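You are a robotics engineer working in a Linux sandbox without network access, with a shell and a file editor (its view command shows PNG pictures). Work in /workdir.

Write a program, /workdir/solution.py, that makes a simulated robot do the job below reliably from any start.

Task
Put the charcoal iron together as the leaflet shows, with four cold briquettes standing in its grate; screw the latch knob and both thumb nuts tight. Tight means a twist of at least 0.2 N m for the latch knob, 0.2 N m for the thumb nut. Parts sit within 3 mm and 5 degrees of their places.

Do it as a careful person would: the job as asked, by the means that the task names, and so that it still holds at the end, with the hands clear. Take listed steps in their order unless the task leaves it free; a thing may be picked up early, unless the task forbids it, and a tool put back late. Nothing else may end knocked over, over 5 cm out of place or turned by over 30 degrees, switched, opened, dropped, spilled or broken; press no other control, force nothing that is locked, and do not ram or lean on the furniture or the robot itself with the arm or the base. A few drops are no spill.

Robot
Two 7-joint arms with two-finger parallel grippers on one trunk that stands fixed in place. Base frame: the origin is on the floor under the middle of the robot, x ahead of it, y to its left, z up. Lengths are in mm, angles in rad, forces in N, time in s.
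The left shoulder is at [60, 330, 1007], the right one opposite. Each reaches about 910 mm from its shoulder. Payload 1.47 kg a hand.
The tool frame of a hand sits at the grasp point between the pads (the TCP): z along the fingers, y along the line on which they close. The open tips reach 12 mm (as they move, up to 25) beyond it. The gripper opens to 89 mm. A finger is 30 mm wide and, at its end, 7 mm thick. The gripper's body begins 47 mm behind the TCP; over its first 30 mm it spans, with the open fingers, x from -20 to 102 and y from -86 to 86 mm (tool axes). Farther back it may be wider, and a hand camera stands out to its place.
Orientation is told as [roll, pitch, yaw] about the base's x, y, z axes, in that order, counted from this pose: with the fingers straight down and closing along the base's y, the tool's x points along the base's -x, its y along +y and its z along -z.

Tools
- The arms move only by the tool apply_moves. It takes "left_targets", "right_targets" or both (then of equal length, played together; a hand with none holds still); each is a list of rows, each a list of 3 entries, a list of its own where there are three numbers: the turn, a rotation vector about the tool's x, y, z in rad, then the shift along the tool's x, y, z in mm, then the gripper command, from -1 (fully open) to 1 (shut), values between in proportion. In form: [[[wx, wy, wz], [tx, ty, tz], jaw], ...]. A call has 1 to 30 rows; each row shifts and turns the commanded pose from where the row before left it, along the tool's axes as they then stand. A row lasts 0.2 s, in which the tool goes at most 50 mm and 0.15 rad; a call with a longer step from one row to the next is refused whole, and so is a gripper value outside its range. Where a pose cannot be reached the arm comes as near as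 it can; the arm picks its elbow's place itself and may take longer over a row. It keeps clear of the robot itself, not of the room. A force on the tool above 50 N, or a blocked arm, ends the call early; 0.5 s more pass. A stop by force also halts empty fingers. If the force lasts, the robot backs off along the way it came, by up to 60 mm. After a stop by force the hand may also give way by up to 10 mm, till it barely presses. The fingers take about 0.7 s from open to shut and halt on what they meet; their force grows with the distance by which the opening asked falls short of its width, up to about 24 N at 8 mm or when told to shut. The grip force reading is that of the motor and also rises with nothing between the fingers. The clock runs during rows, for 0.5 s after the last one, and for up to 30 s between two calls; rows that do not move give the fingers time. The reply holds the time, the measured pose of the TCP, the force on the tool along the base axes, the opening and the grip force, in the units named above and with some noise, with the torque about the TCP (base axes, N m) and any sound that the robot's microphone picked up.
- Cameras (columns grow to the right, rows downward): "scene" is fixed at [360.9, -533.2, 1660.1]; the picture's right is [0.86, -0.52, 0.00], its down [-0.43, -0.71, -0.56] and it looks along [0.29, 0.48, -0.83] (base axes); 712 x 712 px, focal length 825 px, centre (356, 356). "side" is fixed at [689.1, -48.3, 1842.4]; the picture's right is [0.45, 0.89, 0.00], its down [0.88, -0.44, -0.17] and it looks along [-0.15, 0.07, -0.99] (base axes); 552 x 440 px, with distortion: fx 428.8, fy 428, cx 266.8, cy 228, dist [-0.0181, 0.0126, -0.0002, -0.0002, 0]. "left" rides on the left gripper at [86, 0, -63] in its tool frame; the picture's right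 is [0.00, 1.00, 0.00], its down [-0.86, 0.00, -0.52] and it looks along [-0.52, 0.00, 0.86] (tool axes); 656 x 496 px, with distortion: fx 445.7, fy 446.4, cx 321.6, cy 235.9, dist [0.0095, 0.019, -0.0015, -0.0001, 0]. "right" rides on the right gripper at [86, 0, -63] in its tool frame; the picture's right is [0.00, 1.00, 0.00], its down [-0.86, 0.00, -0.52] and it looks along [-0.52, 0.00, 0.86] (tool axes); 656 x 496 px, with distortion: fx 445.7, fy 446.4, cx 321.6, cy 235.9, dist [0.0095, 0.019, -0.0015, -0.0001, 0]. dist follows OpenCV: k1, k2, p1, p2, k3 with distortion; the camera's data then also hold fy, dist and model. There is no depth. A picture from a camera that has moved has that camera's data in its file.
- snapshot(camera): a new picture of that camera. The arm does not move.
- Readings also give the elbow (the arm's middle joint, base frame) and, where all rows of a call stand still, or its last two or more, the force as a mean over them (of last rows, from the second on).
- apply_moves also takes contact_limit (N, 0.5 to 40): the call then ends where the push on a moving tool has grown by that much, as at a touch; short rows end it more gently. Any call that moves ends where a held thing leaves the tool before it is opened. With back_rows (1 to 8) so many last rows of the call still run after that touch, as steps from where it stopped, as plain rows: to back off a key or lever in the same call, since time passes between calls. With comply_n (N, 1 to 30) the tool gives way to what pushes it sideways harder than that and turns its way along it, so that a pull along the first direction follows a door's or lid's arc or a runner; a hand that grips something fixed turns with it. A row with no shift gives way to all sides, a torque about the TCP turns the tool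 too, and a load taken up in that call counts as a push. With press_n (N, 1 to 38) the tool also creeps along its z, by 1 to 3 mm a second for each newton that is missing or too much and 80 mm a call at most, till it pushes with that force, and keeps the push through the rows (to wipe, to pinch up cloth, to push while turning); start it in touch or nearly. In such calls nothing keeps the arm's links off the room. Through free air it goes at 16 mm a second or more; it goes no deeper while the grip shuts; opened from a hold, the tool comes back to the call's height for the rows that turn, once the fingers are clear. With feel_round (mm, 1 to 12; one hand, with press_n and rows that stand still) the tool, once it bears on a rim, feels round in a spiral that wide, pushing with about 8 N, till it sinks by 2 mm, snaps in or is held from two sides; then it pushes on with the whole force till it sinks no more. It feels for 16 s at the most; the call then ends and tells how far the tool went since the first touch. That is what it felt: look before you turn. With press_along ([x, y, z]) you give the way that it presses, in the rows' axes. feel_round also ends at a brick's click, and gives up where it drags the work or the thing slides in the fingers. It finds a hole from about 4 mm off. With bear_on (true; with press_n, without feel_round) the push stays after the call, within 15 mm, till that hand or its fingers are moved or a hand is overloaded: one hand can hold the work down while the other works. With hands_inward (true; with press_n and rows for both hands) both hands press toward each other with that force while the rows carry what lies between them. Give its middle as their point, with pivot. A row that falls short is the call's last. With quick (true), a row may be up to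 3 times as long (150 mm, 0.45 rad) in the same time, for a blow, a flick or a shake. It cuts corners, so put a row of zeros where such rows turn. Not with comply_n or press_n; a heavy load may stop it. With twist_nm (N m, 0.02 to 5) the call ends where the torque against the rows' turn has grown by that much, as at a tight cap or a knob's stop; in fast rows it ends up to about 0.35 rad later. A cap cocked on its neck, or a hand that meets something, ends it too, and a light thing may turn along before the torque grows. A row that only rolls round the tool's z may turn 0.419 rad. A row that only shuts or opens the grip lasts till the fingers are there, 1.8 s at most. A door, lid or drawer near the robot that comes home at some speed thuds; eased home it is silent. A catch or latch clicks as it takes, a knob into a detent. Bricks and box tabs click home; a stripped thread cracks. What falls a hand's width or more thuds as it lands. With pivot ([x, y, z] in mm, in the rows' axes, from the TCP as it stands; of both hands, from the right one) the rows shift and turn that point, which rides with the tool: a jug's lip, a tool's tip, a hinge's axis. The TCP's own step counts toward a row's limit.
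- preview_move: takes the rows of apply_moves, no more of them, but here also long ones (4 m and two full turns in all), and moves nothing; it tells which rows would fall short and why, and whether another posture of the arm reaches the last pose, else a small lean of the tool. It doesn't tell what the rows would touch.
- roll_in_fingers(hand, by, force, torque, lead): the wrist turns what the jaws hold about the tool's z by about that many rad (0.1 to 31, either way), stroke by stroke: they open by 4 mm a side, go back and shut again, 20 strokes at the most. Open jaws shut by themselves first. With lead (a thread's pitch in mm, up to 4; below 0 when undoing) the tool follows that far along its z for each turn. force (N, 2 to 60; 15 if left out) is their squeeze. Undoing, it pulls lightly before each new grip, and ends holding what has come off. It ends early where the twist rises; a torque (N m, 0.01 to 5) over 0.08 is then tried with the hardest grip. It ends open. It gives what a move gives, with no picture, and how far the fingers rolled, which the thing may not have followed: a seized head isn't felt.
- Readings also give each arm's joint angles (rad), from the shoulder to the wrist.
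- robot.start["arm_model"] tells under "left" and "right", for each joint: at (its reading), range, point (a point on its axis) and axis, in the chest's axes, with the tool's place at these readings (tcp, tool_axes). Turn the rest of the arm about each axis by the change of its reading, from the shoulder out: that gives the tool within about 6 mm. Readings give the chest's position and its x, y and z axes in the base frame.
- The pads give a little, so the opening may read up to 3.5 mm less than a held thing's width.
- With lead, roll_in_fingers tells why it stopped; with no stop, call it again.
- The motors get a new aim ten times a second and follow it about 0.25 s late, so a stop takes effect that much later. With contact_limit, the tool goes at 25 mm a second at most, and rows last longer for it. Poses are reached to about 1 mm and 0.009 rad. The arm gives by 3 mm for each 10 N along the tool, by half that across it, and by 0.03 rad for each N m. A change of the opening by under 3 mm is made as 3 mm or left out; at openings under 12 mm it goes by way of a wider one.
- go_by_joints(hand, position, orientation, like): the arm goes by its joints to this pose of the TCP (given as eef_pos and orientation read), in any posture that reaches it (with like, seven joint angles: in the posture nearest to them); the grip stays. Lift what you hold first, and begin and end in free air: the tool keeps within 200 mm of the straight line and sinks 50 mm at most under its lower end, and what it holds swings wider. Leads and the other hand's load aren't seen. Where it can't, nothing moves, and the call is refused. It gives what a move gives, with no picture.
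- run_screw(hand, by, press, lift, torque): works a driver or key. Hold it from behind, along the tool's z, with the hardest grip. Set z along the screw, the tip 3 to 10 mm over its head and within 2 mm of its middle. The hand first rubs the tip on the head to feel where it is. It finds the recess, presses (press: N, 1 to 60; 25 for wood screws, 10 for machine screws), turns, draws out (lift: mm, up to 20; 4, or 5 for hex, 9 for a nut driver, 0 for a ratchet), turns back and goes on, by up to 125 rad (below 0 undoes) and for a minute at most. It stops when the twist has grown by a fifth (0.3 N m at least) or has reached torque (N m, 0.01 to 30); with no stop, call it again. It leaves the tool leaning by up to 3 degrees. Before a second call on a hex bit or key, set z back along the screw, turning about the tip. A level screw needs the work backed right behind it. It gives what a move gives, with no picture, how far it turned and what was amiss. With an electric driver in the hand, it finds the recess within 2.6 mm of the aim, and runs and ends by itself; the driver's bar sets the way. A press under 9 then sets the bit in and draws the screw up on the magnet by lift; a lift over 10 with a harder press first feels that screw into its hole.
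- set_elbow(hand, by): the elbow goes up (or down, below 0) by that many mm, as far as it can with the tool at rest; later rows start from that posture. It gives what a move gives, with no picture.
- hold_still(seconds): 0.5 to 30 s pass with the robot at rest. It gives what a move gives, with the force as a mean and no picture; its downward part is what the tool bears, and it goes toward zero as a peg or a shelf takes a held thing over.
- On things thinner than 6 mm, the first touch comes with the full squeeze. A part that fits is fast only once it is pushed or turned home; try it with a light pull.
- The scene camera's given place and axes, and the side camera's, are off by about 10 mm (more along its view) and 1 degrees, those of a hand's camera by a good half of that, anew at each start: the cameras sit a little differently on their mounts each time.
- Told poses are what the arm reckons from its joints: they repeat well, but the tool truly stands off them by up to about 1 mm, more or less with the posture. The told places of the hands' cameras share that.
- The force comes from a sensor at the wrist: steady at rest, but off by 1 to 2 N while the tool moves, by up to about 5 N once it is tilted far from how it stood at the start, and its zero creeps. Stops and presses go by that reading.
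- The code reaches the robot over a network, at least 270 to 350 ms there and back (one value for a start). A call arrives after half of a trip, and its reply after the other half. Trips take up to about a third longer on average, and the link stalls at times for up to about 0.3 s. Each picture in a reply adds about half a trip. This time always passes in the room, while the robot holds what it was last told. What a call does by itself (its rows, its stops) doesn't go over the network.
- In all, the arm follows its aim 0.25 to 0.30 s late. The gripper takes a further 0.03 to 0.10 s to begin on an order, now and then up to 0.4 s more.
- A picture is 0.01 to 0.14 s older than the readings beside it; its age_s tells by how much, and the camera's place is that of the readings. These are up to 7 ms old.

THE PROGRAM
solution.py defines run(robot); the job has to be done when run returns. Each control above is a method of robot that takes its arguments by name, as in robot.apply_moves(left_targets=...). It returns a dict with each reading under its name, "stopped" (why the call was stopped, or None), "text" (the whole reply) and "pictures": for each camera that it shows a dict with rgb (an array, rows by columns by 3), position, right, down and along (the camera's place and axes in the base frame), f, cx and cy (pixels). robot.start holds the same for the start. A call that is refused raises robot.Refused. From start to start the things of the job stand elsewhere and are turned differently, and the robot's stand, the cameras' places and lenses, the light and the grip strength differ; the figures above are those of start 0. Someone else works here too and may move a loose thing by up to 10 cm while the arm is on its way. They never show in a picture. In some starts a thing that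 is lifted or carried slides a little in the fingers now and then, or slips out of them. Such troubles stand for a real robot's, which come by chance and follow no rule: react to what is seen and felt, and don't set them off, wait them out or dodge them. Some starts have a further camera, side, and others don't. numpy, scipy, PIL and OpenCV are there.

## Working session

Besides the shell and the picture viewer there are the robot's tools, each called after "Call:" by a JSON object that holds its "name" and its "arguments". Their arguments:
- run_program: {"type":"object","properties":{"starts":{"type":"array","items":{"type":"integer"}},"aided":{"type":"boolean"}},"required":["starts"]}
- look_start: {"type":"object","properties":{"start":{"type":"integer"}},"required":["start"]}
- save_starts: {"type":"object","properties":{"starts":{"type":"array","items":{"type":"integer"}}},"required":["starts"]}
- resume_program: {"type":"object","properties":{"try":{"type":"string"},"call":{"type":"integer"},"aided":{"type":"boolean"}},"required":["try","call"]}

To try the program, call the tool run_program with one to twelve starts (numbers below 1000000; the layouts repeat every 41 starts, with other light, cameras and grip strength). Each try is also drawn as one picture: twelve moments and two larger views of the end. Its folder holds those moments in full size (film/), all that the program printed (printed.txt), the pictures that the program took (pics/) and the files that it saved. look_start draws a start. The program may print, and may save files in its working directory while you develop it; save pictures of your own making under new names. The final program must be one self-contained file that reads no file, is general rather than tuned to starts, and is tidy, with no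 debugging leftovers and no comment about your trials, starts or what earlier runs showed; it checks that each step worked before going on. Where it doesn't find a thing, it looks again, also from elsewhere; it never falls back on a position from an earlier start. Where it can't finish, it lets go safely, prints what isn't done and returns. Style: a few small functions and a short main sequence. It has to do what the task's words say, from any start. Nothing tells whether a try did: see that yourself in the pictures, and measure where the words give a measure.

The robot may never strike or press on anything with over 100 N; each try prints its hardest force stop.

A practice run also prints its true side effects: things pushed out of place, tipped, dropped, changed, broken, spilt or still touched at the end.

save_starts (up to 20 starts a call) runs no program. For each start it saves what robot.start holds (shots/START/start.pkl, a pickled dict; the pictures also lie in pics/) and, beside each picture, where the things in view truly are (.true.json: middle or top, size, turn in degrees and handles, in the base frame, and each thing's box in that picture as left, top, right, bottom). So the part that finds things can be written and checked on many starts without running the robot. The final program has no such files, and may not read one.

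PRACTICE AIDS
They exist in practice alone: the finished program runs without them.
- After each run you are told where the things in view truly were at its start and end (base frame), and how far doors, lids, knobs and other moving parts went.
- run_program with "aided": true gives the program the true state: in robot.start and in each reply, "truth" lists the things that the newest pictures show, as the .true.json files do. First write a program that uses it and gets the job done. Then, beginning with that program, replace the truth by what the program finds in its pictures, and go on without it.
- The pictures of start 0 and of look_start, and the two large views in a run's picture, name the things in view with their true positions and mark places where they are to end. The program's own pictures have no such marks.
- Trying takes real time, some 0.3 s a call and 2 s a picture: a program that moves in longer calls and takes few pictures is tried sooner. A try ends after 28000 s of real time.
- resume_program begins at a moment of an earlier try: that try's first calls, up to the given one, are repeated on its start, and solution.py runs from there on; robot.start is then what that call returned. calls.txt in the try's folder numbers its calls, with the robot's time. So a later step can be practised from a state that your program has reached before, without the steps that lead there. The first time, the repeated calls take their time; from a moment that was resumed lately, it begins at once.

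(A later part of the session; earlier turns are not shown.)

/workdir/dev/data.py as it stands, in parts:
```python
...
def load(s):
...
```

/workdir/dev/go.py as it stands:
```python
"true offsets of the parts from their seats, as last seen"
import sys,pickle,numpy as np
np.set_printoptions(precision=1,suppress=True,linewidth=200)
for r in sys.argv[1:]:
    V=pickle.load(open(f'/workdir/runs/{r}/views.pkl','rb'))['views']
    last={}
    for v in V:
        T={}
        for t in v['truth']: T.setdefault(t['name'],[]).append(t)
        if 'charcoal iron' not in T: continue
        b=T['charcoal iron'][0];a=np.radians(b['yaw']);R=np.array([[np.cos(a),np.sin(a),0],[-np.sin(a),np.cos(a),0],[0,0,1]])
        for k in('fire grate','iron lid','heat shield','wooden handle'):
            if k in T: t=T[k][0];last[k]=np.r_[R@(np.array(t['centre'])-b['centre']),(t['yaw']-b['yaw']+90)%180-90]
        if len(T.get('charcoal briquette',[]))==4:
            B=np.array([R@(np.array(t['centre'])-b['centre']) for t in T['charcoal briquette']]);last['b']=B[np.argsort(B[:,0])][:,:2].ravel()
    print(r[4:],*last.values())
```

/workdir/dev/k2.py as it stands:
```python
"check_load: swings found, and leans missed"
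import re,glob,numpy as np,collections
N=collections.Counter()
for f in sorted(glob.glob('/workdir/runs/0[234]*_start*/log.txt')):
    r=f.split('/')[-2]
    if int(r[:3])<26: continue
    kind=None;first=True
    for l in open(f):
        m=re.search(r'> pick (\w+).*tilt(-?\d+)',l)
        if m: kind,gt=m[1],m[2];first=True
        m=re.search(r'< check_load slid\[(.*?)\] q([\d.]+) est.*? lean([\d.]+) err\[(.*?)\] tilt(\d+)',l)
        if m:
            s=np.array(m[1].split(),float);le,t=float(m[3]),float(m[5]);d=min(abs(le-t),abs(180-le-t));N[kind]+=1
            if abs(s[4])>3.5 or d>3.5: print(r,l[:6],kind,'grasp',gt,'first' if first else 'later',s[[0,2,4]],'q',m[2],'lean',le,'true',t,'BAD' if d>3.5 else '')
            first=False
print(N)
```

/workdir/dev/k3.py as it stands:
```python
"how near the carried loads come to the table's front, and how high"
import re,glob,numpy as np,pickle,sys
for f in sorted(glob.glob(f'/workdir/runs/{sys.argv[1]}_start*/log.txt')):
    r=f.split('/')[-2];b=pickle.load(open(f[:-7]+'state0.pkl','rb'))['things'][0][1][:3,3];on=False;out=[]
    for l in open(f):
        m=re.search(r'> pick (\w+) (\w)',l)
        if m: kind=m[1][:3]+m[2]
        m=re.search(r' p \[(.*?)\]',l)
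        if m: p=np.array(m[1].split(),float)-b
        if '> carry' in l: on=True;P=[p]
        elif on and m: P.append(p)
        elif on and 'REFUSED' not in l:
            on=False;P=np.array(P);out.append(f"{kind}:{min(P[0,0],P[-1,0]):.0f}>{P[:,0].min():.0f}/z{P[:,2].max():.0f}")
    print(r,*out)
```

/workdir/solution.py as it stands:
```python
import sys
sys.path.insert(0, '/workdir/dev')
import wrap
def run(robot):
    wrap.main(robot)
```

```bash
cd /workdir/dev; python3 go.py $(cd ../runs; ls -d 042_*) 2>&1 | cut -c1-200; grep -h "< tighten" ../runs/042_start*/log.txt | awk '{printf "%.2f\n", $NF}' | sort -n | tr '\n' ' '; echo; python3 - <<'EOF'
import pickle,glob
for f in sorted(glob.glob('/workdir/runs/042_*/views.pkl')):
    D=pickle.load(open(f,'rb'));T={}
    for d in D['views'][-12:]:
        for t in d['truth']:
            if t['centre'][2]>780 and t['name'] not in('iron leaflet',): T[t['name'],round(t['centre'][1]/12)]=t
    print(f.split('/')[-2],sorted({(k[0].split()[-1],t['centre'][2],t['tilt']) for k,t in T.items() if k[0] in('thumb nut','handle pillar','wooden handle','heat shield','latch knob')}))
EOF
grep -n "SETBACK\|> pick\|candidates\|ELSEWHERE\|check_load slid" ../runs/042_start314/log.txt | cut -c1-200 | sed -n 10,75p; python3 k3.py 042; python3 k2.py | grep ^042
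```

```text
start288 [-19.   0.  -7.   0.] [ 0.  0. 77.  0.] [-30.   0.  45.   0.] [-29.   0. 103.   0.] [-92.   0. -57.   1.  15.  -0.  51.   1.]
start291 [-18.   0.  -7.   0.] [ 1. -1. 77.  0.] [-29.   0.  45.   0.] [-29.   0. 103.  -1.] [-93.   1. -57.   1.  15.  -0.  52.  -0.]
start294 [-18.   0.  -7.   0.] [ 1. -0. 77.  0.] [-30.   0.  45.   0.] [-29.   1. 103.   0.] [-92.   1. -56.   1.  16.  -0.  51.  -0.]
start297 [-17.   0.  -7.   0.] [ 1. -1. 77.  0.] [-30.  -1.  45.   0.] [-29.  -1. 103.   0.] [-92.  -1. -56.   0.  16.  -0.  51.  -0.]
start298 [-18.   0.  -7.   0.] [ 1. -0. 77.  0.] [-30.   0.  45.   0.] [-30.   0. 103.   0.] [-92.   0. -55.   0.  15.  -0.  51.  -1.]
start312 [-19.   0.  -7.   0.] [ 1. -0. 77.  0.] [-30.   0.  45.   0.] [-29.   0. 103.   0.] [-93.   0. -57.   0.  14.  -0.  51.  -1.]
start314 [-18.   0.  -7.   0.] [ 1. -1. 77.  0.] [-30.   0.  45.   0.] [-30.  -1. 103.   0.] [-93.   1. -58.   0.  15.   1.  51.   1.]
start315 [-17.   1.  -7.   0.] [ 1. -0. 77.  0.] [-29.   1.  45.   0.] [-29.   1. 103.   0.] [-91.   1. -56.   1.  17.   1.  53.   2.]
start316 [-18.   1.  -7.   0.] [ 0.  0. 77.  0.] [-30.   0.  45.   0.] [-30.   0. 103.   0.] [-92.   1. -56.   1.  16.  -0.  51.  -0.]
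start317 [-18.   1.  -7.   0.] [ 1. -0. 77.  0.] [-29.   0.  45.   0.] [-29.   0. 103.   0.] [-93.   1. -56.   1.  17.   2.  53.   1.]
0.28 0.28 0.30 0.31 0.31 0.31 0.31 0.31 0.31 0.32 0.32 0.32 0.32 0.33 0.33 0.33 0.34 0.34 0.34 0.34 0.34 0.34 0.35 0.35 0.35 0.35 0.36 0.36 0.38 0.38 
042_start288 [('handle', 897.0, 0), ('knob', 843.0, 0), ('nut', 797.0, 0), ('nut', 915.0, 0), ('pillar', 863.0, 0), ('shield', 839.0, 0)]
042_start291 [('handle', 897.0, 0), ('knob', 843.0, 0), ('nut', 799.0, 28), ('nut', 915.0, 0), ('pillar', 863.0, 0), ('pillar', 863.0, 180), ('shield', 839.0, 0)]
042_start294 [('handle', 897.0, 0), ('knob', 843.0, 0), ('nut', 915.0, 0), ('pillar', 863.0, 0), ('shield', 839.0, 0)]
042_start297 [('handle', 897.0, 0), ('knob', 843.0, 0), ('nut', 797.0, 0), ('nut', 915.0, 0), ('pillar', 863.0, 0), ('shield', 839.0, 0)]
042_start298 [('handle', 897.0, 0), ('knob', 843.0, 0), ('nut', 803.0, 56), ('nut', 915.0, 0), ('pillar', 863.0, 0), ('shield', 839.0, 0)]
042_start312 [('handle', 897.0, 0), ('knob', 843.0, 0), ('nut', 797.0, 0), ('nut', 915.0, 0), ('pillar', 863.0, 0), ('shield', 839.0, 0)]
042_start314 [('handle', 897.0, 0), ('knob', 843.0, 0), ('nut', 800.0, 25), ('nut', 915.0, 0), ('pillar', 863.0, 0), ('pillar', 863.0, 180), ('shield', 839.0, 0)]
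042_start315 [('handle', 897.0, 0), ('knob', 843.0, 0), ('nut', 915.0, 0), ('pillar', 863.0, 0), ('shield', 839.0, 0)]
042_start316 [('handle', 897.0, 0), ('knob', 843.0, 0), ('nut', 915.0, 0), ('pillar', 863.0, 0), ('pillar', 863.0, 180), ('shield', 839.0, 0)]
042_start317 [('handle', 897.0, 0), ('knob', 843.0, 0), ('nut', 803.0, 51), ('nut', 915.0, 0), ('pillar', 863.0, 0), ('pillar', 863.0, 180), ('shield', 839.0, 0)]
88:[101 186s] > pick grate left cost0.0 w11.4 at[416.4 297.1 775.8] lean0 grasp[-2.2 -0.  48.2] tilt-0
99:[111 202s]  < check_load slid[-0.1 -0.1  0.1  0.1  0.2  0.1] q0.55 est[416.9 296.9 826. ] lean0.3 err[-0.1 -0.1  1. ] tilt0 dyaw-0.0
107:[116 209s]  < check_load slid[ 0.3 -0.1  0.2 -0.1 -0.3 -0. ] q0.56 est[515.   69.7 873.3] lean0.3 err[-1.  -0.3  1.3] tilt0 dyaw0.1
127:[128 232s] > pick briquette left cost0.7 w28 at[410.3 461.3 771.5] lean0 grasp[ 7.  0. 39.] tilt-0
139:[139 252s]  < check_load slid[ 0.2 -0.2  0.1  0.  -0.   0. ] q0.65 est[410.  461.  821.8] lean0.2 err[ 0.   0.  -0.2] tilt0
146:[143 260s]  < check_load slid[ 0.4  0.1 -0.   0.2 -0.6  0. ] q0.56 est[514.4 144.4 866.7] lean0.7 err[-0.6 -0.6 -0.3] tilt0
166:[155 281s] > pick briquette left cost0.0 w28 at[616.7 192.2 771.3] lean0 grasp[-0.  0. 39.] tilt-0
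179:[167 299s]  < check_load slid[ 0.2 -0.3  0.1 -0.1 -0.1  0. ] q0.69 est[615.7 191.8 821.4] lean0.1 err[-1.3 -0.2 -0.6] tilt0
188:[173 308s]  < check_load slid[-0.1  0.1  0.   0.1  0.1  0. ] q0.58 est[514.  108.7 846.8] lean0.2 err[ 0.  -0.3 -0.2] tilt0
208:[185 328s] > pick briquette left cost0.0 w28 at[664.9 388.2 771.2] lean0 grasp[-0.  0. 39.] tilt-0
219:[195 344s]  < check_load slid[ 0.3 -0.2  0.3 -0.1  0.1  0. ] q0.64 est[664.7 388.4 821.4] lean0.1 err[-0.3  0.4 -0.6] tilt0
223:[196 347s]  ! SETBACK carry the briquette slipped out
224:[196 347s] ! SETBACK insert the briquette slipped out
238:[209 366s]   = candidates briquette [(0.77, '[635.3 415.  765.3]', 90)]
263:[229 399s] > pick briquette left cost0.0 w28 at[616.7 366.2 771.3] lean0 grasp[-0.  0. 42.] tilt-0
274:[239 417s]  < check_load slid[ 0.2 -0.2  0.3 -0.1  0.5  0. ] q0.65 est[616.4 365.  820.9] lean0.4 err[ 0.4 -1.  -0.1] tilt0
283:[245 428s]  < check_load slid[ 0.2 -0.1  0.1  0.2 -0.3 -0. ] q0.53 est[514.6  36.  844.6] lean0.4 err[-0.4  0.  -0.4] tilt1
303:[257 449s] > pick briquette left cost8.6 w28 at[635.3 415.  765.3] lean90 grasp[17.2  0.  41.2] tilt45
318:[271 473s]  < check_load slid[ 0.3 -0.2  0.6 -0.  -0.1 -0.1] q0.65 est[636.8 414.6 815.6] lean89.9 err[ 0.8 -0.4 -0.4] tilt90
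329:[279 487s]  < check_load slid[-0.1 -0.2  0.2 -0.1 -0.1 -0.1] q0.46 est[515.1   1.  847.4] lean0.1 err[-0.9  0.  -0.6] tilt0
385:[319 550s] > pick lid right cost2.7 w24 at[ 425.2 -241.2  800.6] lean0 grasp[-30.5  -0.   31.7] tilt-0
398:[331 584s]  < check_load slid[-0.  0.  0.  0.  0.  0.] q0.00 est[ 424.4 -241.7  850. ] lean0.1 err[10.4 -6.7 -0. ] tilt0 dyaw7.4
399:[331 584s] ! SETBACK pick the lid hangs askew in the fingers
416:[343 604s]    ? ELSEWHERE pillar [322.0, 7.0, 750.0] 90 -93.0 73
417:[343 604s]    ? ELSEWHERE knob [378.0, 101.0, 765.0] 77 -59.0 6
424:[351 619s]    = candidates lid [(0.6, '[ 402.6 -273.3  800.6]', 0)]
431:[357 632s] > pick lid right cost2.7 w24 at[ 402.6 -273.3  800.6] lean0 grasp[-30.5  -0.   31.7] tilt-0
443:[368 655s]  < check_load slid[-0.3  0.3 -0.4 -0.   0.  -0.3] q0.60 est[ 402.3 -274.   849.6] lean0.2 err[ 0.3 -0.  -0.4] tilt0 dyaw-0.2
450:[372 663s]  < check_load slid[ 0.   0.2  0.8  0.4 -0.5 -1.5] q0.48 est[515.8  49.4 920.5] lean0.8 err[-0.2 -0.6  0.5] tilt1 dyaw0.6
472:[387 689s] > pick knob right cost11.1 w28 at[375.1 106.3 765.4] lean90 grasp[22.1  0.  39.8] tilt60
489:[405 719s]   = candidates knob [(0.75, '[378.2 100.3 765. ]', 78)]
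490:[405 719s] ! SETBACK pick the knob is not where it was
501:[413 732s] > pick knob right cost9.0 w28 at[378.2 100.3 765. ] lean78 grasp[24.7  0.  33.6] tilt75
512:[423 748s]  < check_load slid[ 1.  -0.1  0.5  0.  -0.6  0.1] q0.52 est[378.6 100.7 815.8] lean77.0 err[-0.4 -0.3  0.8] tilt77
523:[431 759s]  < check_load slid[-0.1 -0.1 -0.3 -0.   0.5 -0. ] q0.48 est[516.6 -38.8 900.1] lean0.5 err[-0.4 -0.8  0.1] tilt0
615:[509 974s]   ? ELSEWHERE knob [517.0, -38.0, 843.0] 0 -152.0 7
623:[513 980s] > pick shield right cost1.5 w50 at[ 554.7 -240.   762.7] lean0 grasp[-0.   0.  17.3] tilt-0
635:[524 1000s]  < check_load slid[-0.   0.2 -0.1 -0.1  0.3 -0.1] q0.49 est[ 556.8 -240.8  812.4] lean0.3 err[-0.2 -0.8  0.4] tilt0 dyaw0.3
644:[530 1009s]  < check_load slid[ 0.3 -0.2 -5.4  0.1 -0.4  0.1] q0.57 est[516.4  81.1 930.2] lean0.3 err[0.4 0.1 0.2] tilt0 dyaw0.3
665:[543 1035s] > pick pillar left cost1.0 w20 at[533.5 420.1 773.9] lean0 grasp[-0.   0.  42.3] tilt-0
678:[555 1058s]  < check_load slid[-0.3 -0.2  0.   0.1  0.1  0. ] q0.63 est[532.3 420.1 824.2] lean0.4 err[ 0.3  0.1 -0.8] tilt0
686:[560 1064s]  < check_load slid[-0.1 -0.1  0.1 -0.1 -0.2  0. ] q0.63 est[514.8 145.8 957.3] lean0.3 err[-0.2 -0.2 -0.7] tilt1
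707:[573 1090s] > pick pillar right cost1.0 w20 at[350.5 -55.9 774.1] lean0 grasp[-0.   0.  42.3] tilt-0
727:[594 1126s]   = candidates pillar [(0.68, '[322.    7.2 749.4]', 90)]
728:[594 1126s] ! SETBACK pick the pillar is not where it was
739:[602 1140s] > pick pillar left cost10.1 w20 at[322.    7.2 749.4] lean90 grasp[21.9  0.  25.6] tilt75
753:[615 1164s]  < check_load slid[-0.7 -0.2 -0.   0.   1.8  0.4] q0.48 est[321.7   6.9 799.7] lean91.7 err[-1.3 -0.1 -0.3] tilt90
764:[623 1176s]  < check_load slid[ 0.3 -0.2  0.2  0.  -1.1  0.2] q0.43 est[515.9  15.6 957. ] lean0.8 err[-0.1 -0.4 -1. ] tilt179
786:[637 1206s] > pick handle right cost0.0 w28 at[ 630.7 -123.8  762.4] lean0 grasp[-0.  0. 29.] tilt-0
798:[648 1226s]  < check_load slid[ 0.   0.1  0.1 -0.1 -0.1  0.1] q0.67 est[ 632.4 -123.4  812.7] lean0.2 err[-0.6 -0.4 -0.3] tilt0 dyaw-0.1
807:[654 1237s]  < check_load slid[-0.  -0.   0.  -0.1  0.  -0.1] q0.69 est[516.4  80.9 946.5] lean0.4 err[ 0.4 -0.1 -0.5] tilt0 dyaw-0.1
828:[667 1260s] > pick nut left cost1.1 w27 at[667.2  70.2 758.3] lean0 grasp[-0.   0.  29.6] tilt-0
840:[678 1281s]  < check_load slid[ 0.4 -0.1  0.  -0.  -0.4  0. ] q0.63 est[667.8  70.  808. ] lean0.4 err[-0.2 -1.  -1. ] tilt0
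846:[681 1286s]  < check_load slid[ 0.1 -0.1  0.2 -0.  -0.   0. ] q0.72 est[515.9 145.3 972.2] lean0.1 err[-1.1 -0.7 -0.8] tilt0
926:[747 1471s]   ? ELSEWHERE nut [516.0, 146.0, 915.0] 0 178.0 7
934:[751 1478s] > pick nut right cost3.7 w27 at[339.3  50.9 749.4] lean30 grasp[-0.   0.  33.4] tilt-0
948:[764 1503s]  < check_load slid[ 2.1  0.1  0.8 -0.1 -4.4  0. ] q0.73 est[339.6  51.4 799.6] lean24.5 err[-0.4 -0.6 -0.4] tilt25
956:[769 1510s]  < check_load slid[ 0.  -0.   0.1 -0.1  0.2  0. ] q0.75 est[517.1  16.3 971.8] lean0.3 err[ 0.1  0.3 -0.2] tilt1
1039:[838 1697s]   ? ELSEWHERE nut [515.0, 16.0, 915.0] 0 -170.0 7
042_start288 gral:5>5/z186 brir:-157>-157/z173 brir:5>5/z153 bril:-154>-154/z130 brir:-90>-90/z126 brir:-81>-81/z154 lidr:-105>-105/z189 knor:15>15/z250 shir:4>4/z291 pilr:5>4/z265 pill:-193>-194/z249 hanr:4>4/z254 nutr:3>3/z283 nutr:-191>-191/z242
042_start291 gral:-68>-68/z185 bril:-175>-175/z177 bril:5>5/z154 bril:6>5/z152 bril:5>5/z154 lidr:-76>-76/z189 knol:-144>-144/z260 shir:4>-15/z293 pill:-93>-93/z265 pill:-194>-194/z299 hanr:5>5/z256 nutr:4>4/z245 nutl:-2>-2/z241
042_start294 gral:-43>-43/z186 bril:5>5/z174 bril:5>5/z155 brir:5>5/z151 brir:-155>-155/z248 brir:-127>-127/z175 lidr:-75>-75/z188 knor:17>17/z318 shir:5>5/z241 pill:5>4/z266 pill:5>3/z266 hanr:5>4/z254 nutr:-149>-149/z243 nutr:-188>-188/z286
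042_start297 gral:-92>-93/z186 bril:5>5/z174 bril:-146>-146/z153 bril:5>5/z151 brir:-62>-62/z122 lidr:-74>-75/z188 knor:-181>-181/z204 shir:5>4/z241 pill:5>5/z265 pilr:5>4/z265 hanr:5>5/z253 nutl:5>5/z243 nutr:-1>-1/z242
042_start298 gral:-78>-79/z184 bril:5>5/z174 bril:5>5/z157 bril:5>5/z151 bril:6>4/z163 lidr:-75>-75/z189 knor:-103>-104/z331 shir:6>5/z292 pilr:-175>-175/z265 pill:-90>-91/z264 hanr:6>5/z253 nutr:6>6/z243 nutl:-185>-185/z286
042_start312 gral:-75>-77/z185 bril:-180>-180/z178 bril:-77>-77/z164 bril:4>4/z153 bril:-17>-17/z204 lidr:-74>-75/z189 knol:-37>-167/z261 shir:5>4/z290 pill:4>4/z266 pill:5>-14/z265 hanr:5>5/z252 nutl:-102>-102/z283 nutl:5>5/z244
042_start314 gral:-96>-96/z185 bril:-99>-99/z133 bril:4>4/z154 bril:155>155/z128 bril:5>5/z154 bril:5>-32/z207 lidr:-120>-120/z149 knor:-132>-132/z324 shir:7>6/z241 pill:5>5/z267 pill:-186>-186/z298 hanr:7>6/z303 nutl:5>5/z243 nutr:-183>-183/z286
042_start315 gral:-87>-87/z185 bril:5>5/z174 bril:5>5/z154 bril:5>5/z151 bril:6>5/z175 lidr:-73>-73/z189 knor:11>10/z317 shir:5>-37/z291 pill:6>4/z266 pill:2>2/z267 hanr:6>-16/z252 nutl:-193>-193/z283 nutr:-184>-184/z285
042_start316 gral:-102>-102/z185 bril:6>6/z174 bril:-2>-2/z130 bril:6>6/z155 bril:4>4/z152 bril:-14>-14/z204 lidr:-75>-75/z188 knor:-185>-185/z252 shir:46>46/z231 shir:5>4/z296 pill:-191>-191/z252 pilr:-15>-16/z248 hanr:5>5/z253 nutl:-44>-44/z282 nutr:8>8/z243
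042_start317 grar:-129>-129/z184 bril:6>5/z174 bril:5>5/z156 brir:-148>-150/z239 brir:-134>-135/z152 brir:-117>-135/z241 bril:-126>-126/z175 lidr:-75>-75/z188 knor:-129>-129/z328 shir:5>4/z292 pill:4>3/z265 pilr:-180>-180/z299 hanr:5>4/z253 nutr:5>5/z282 nutl:-187>-187/z286
042_start291 [359 6 lid grasp -0 later [-2.5 -0.3  5.2] q 0.55 lean 5.2 true 4.0 
042_start294 [668 1 nut grasp 15 first [  4.4   1.3 -10.6] q 0.56 lean 50.4 true 53.0 
042_start298 [623 1 nut grasp 15 first [ 0.2  0.3 -0. ] q 0.45 lean 60.4 true 56.0 BAD
042_start298 [628 1 nut grasp 15 later [ 2.9  0.4 -6.9] q 0.72 lean 7.1 true 5.0 
042_start314 [764 1 nut grasp -0 first [ 2.1  0.8 -4.4] q 0.73 lean 24.5 true 25.0 
042_start317 [728 1 nut grasp 15 first [ 2.7  0.7 -6. ] q 0.49 lean 50.6 true 51.0 
```

View /workdir/runs/042_start291/film.png

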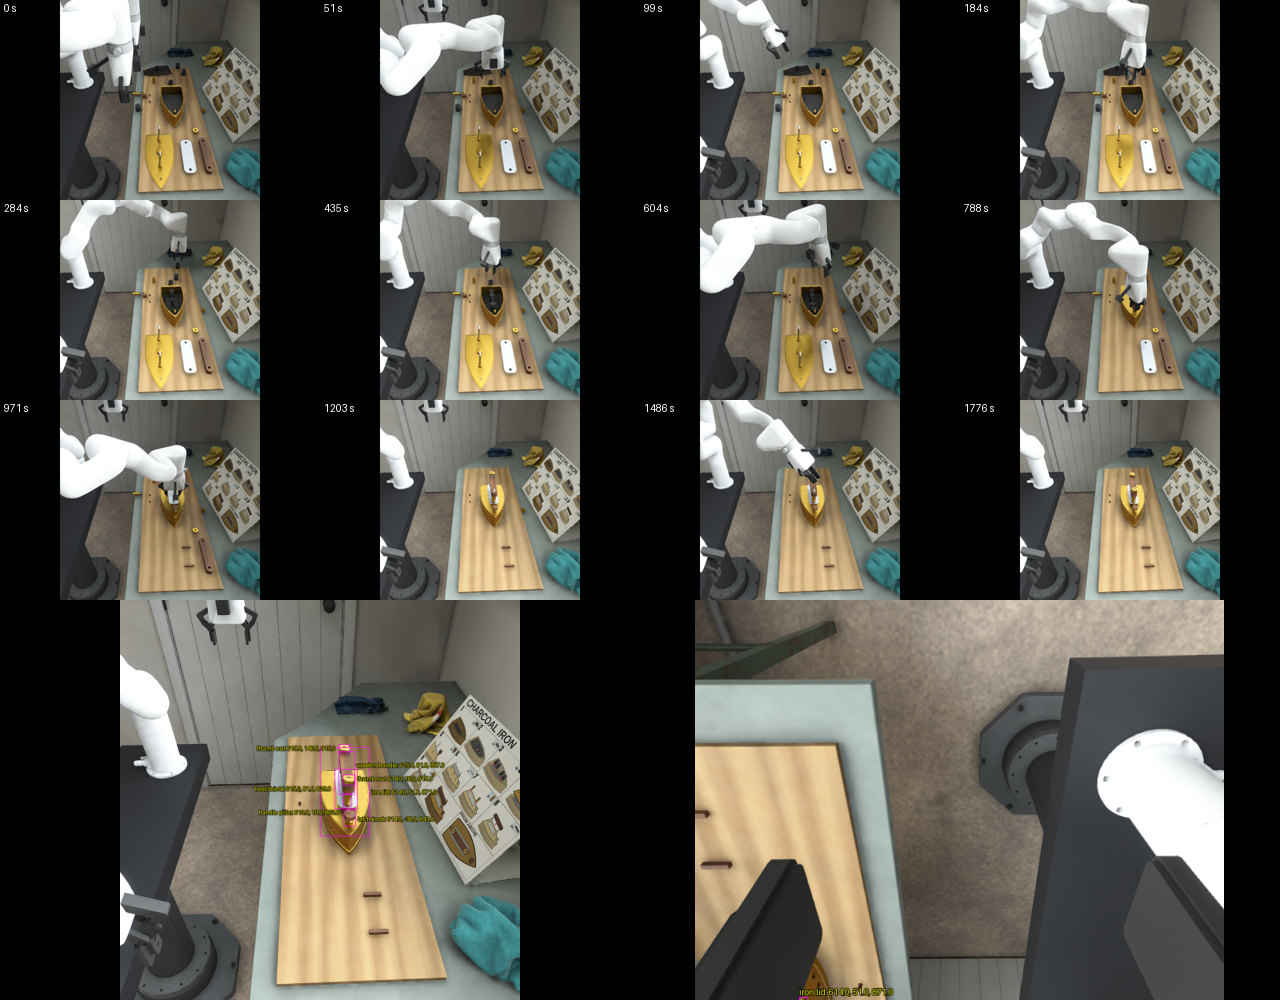

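```bash
cd /workdir; ls; wc -l dev/sol.py solution.py; cmp dev/sol.py dev/sol_042.py && echo same
```

```text
dev
pics
runs
shots
solution.py
start0
view
 1826 dev/sol.py
    5 solution.py
 1831 total
same
```

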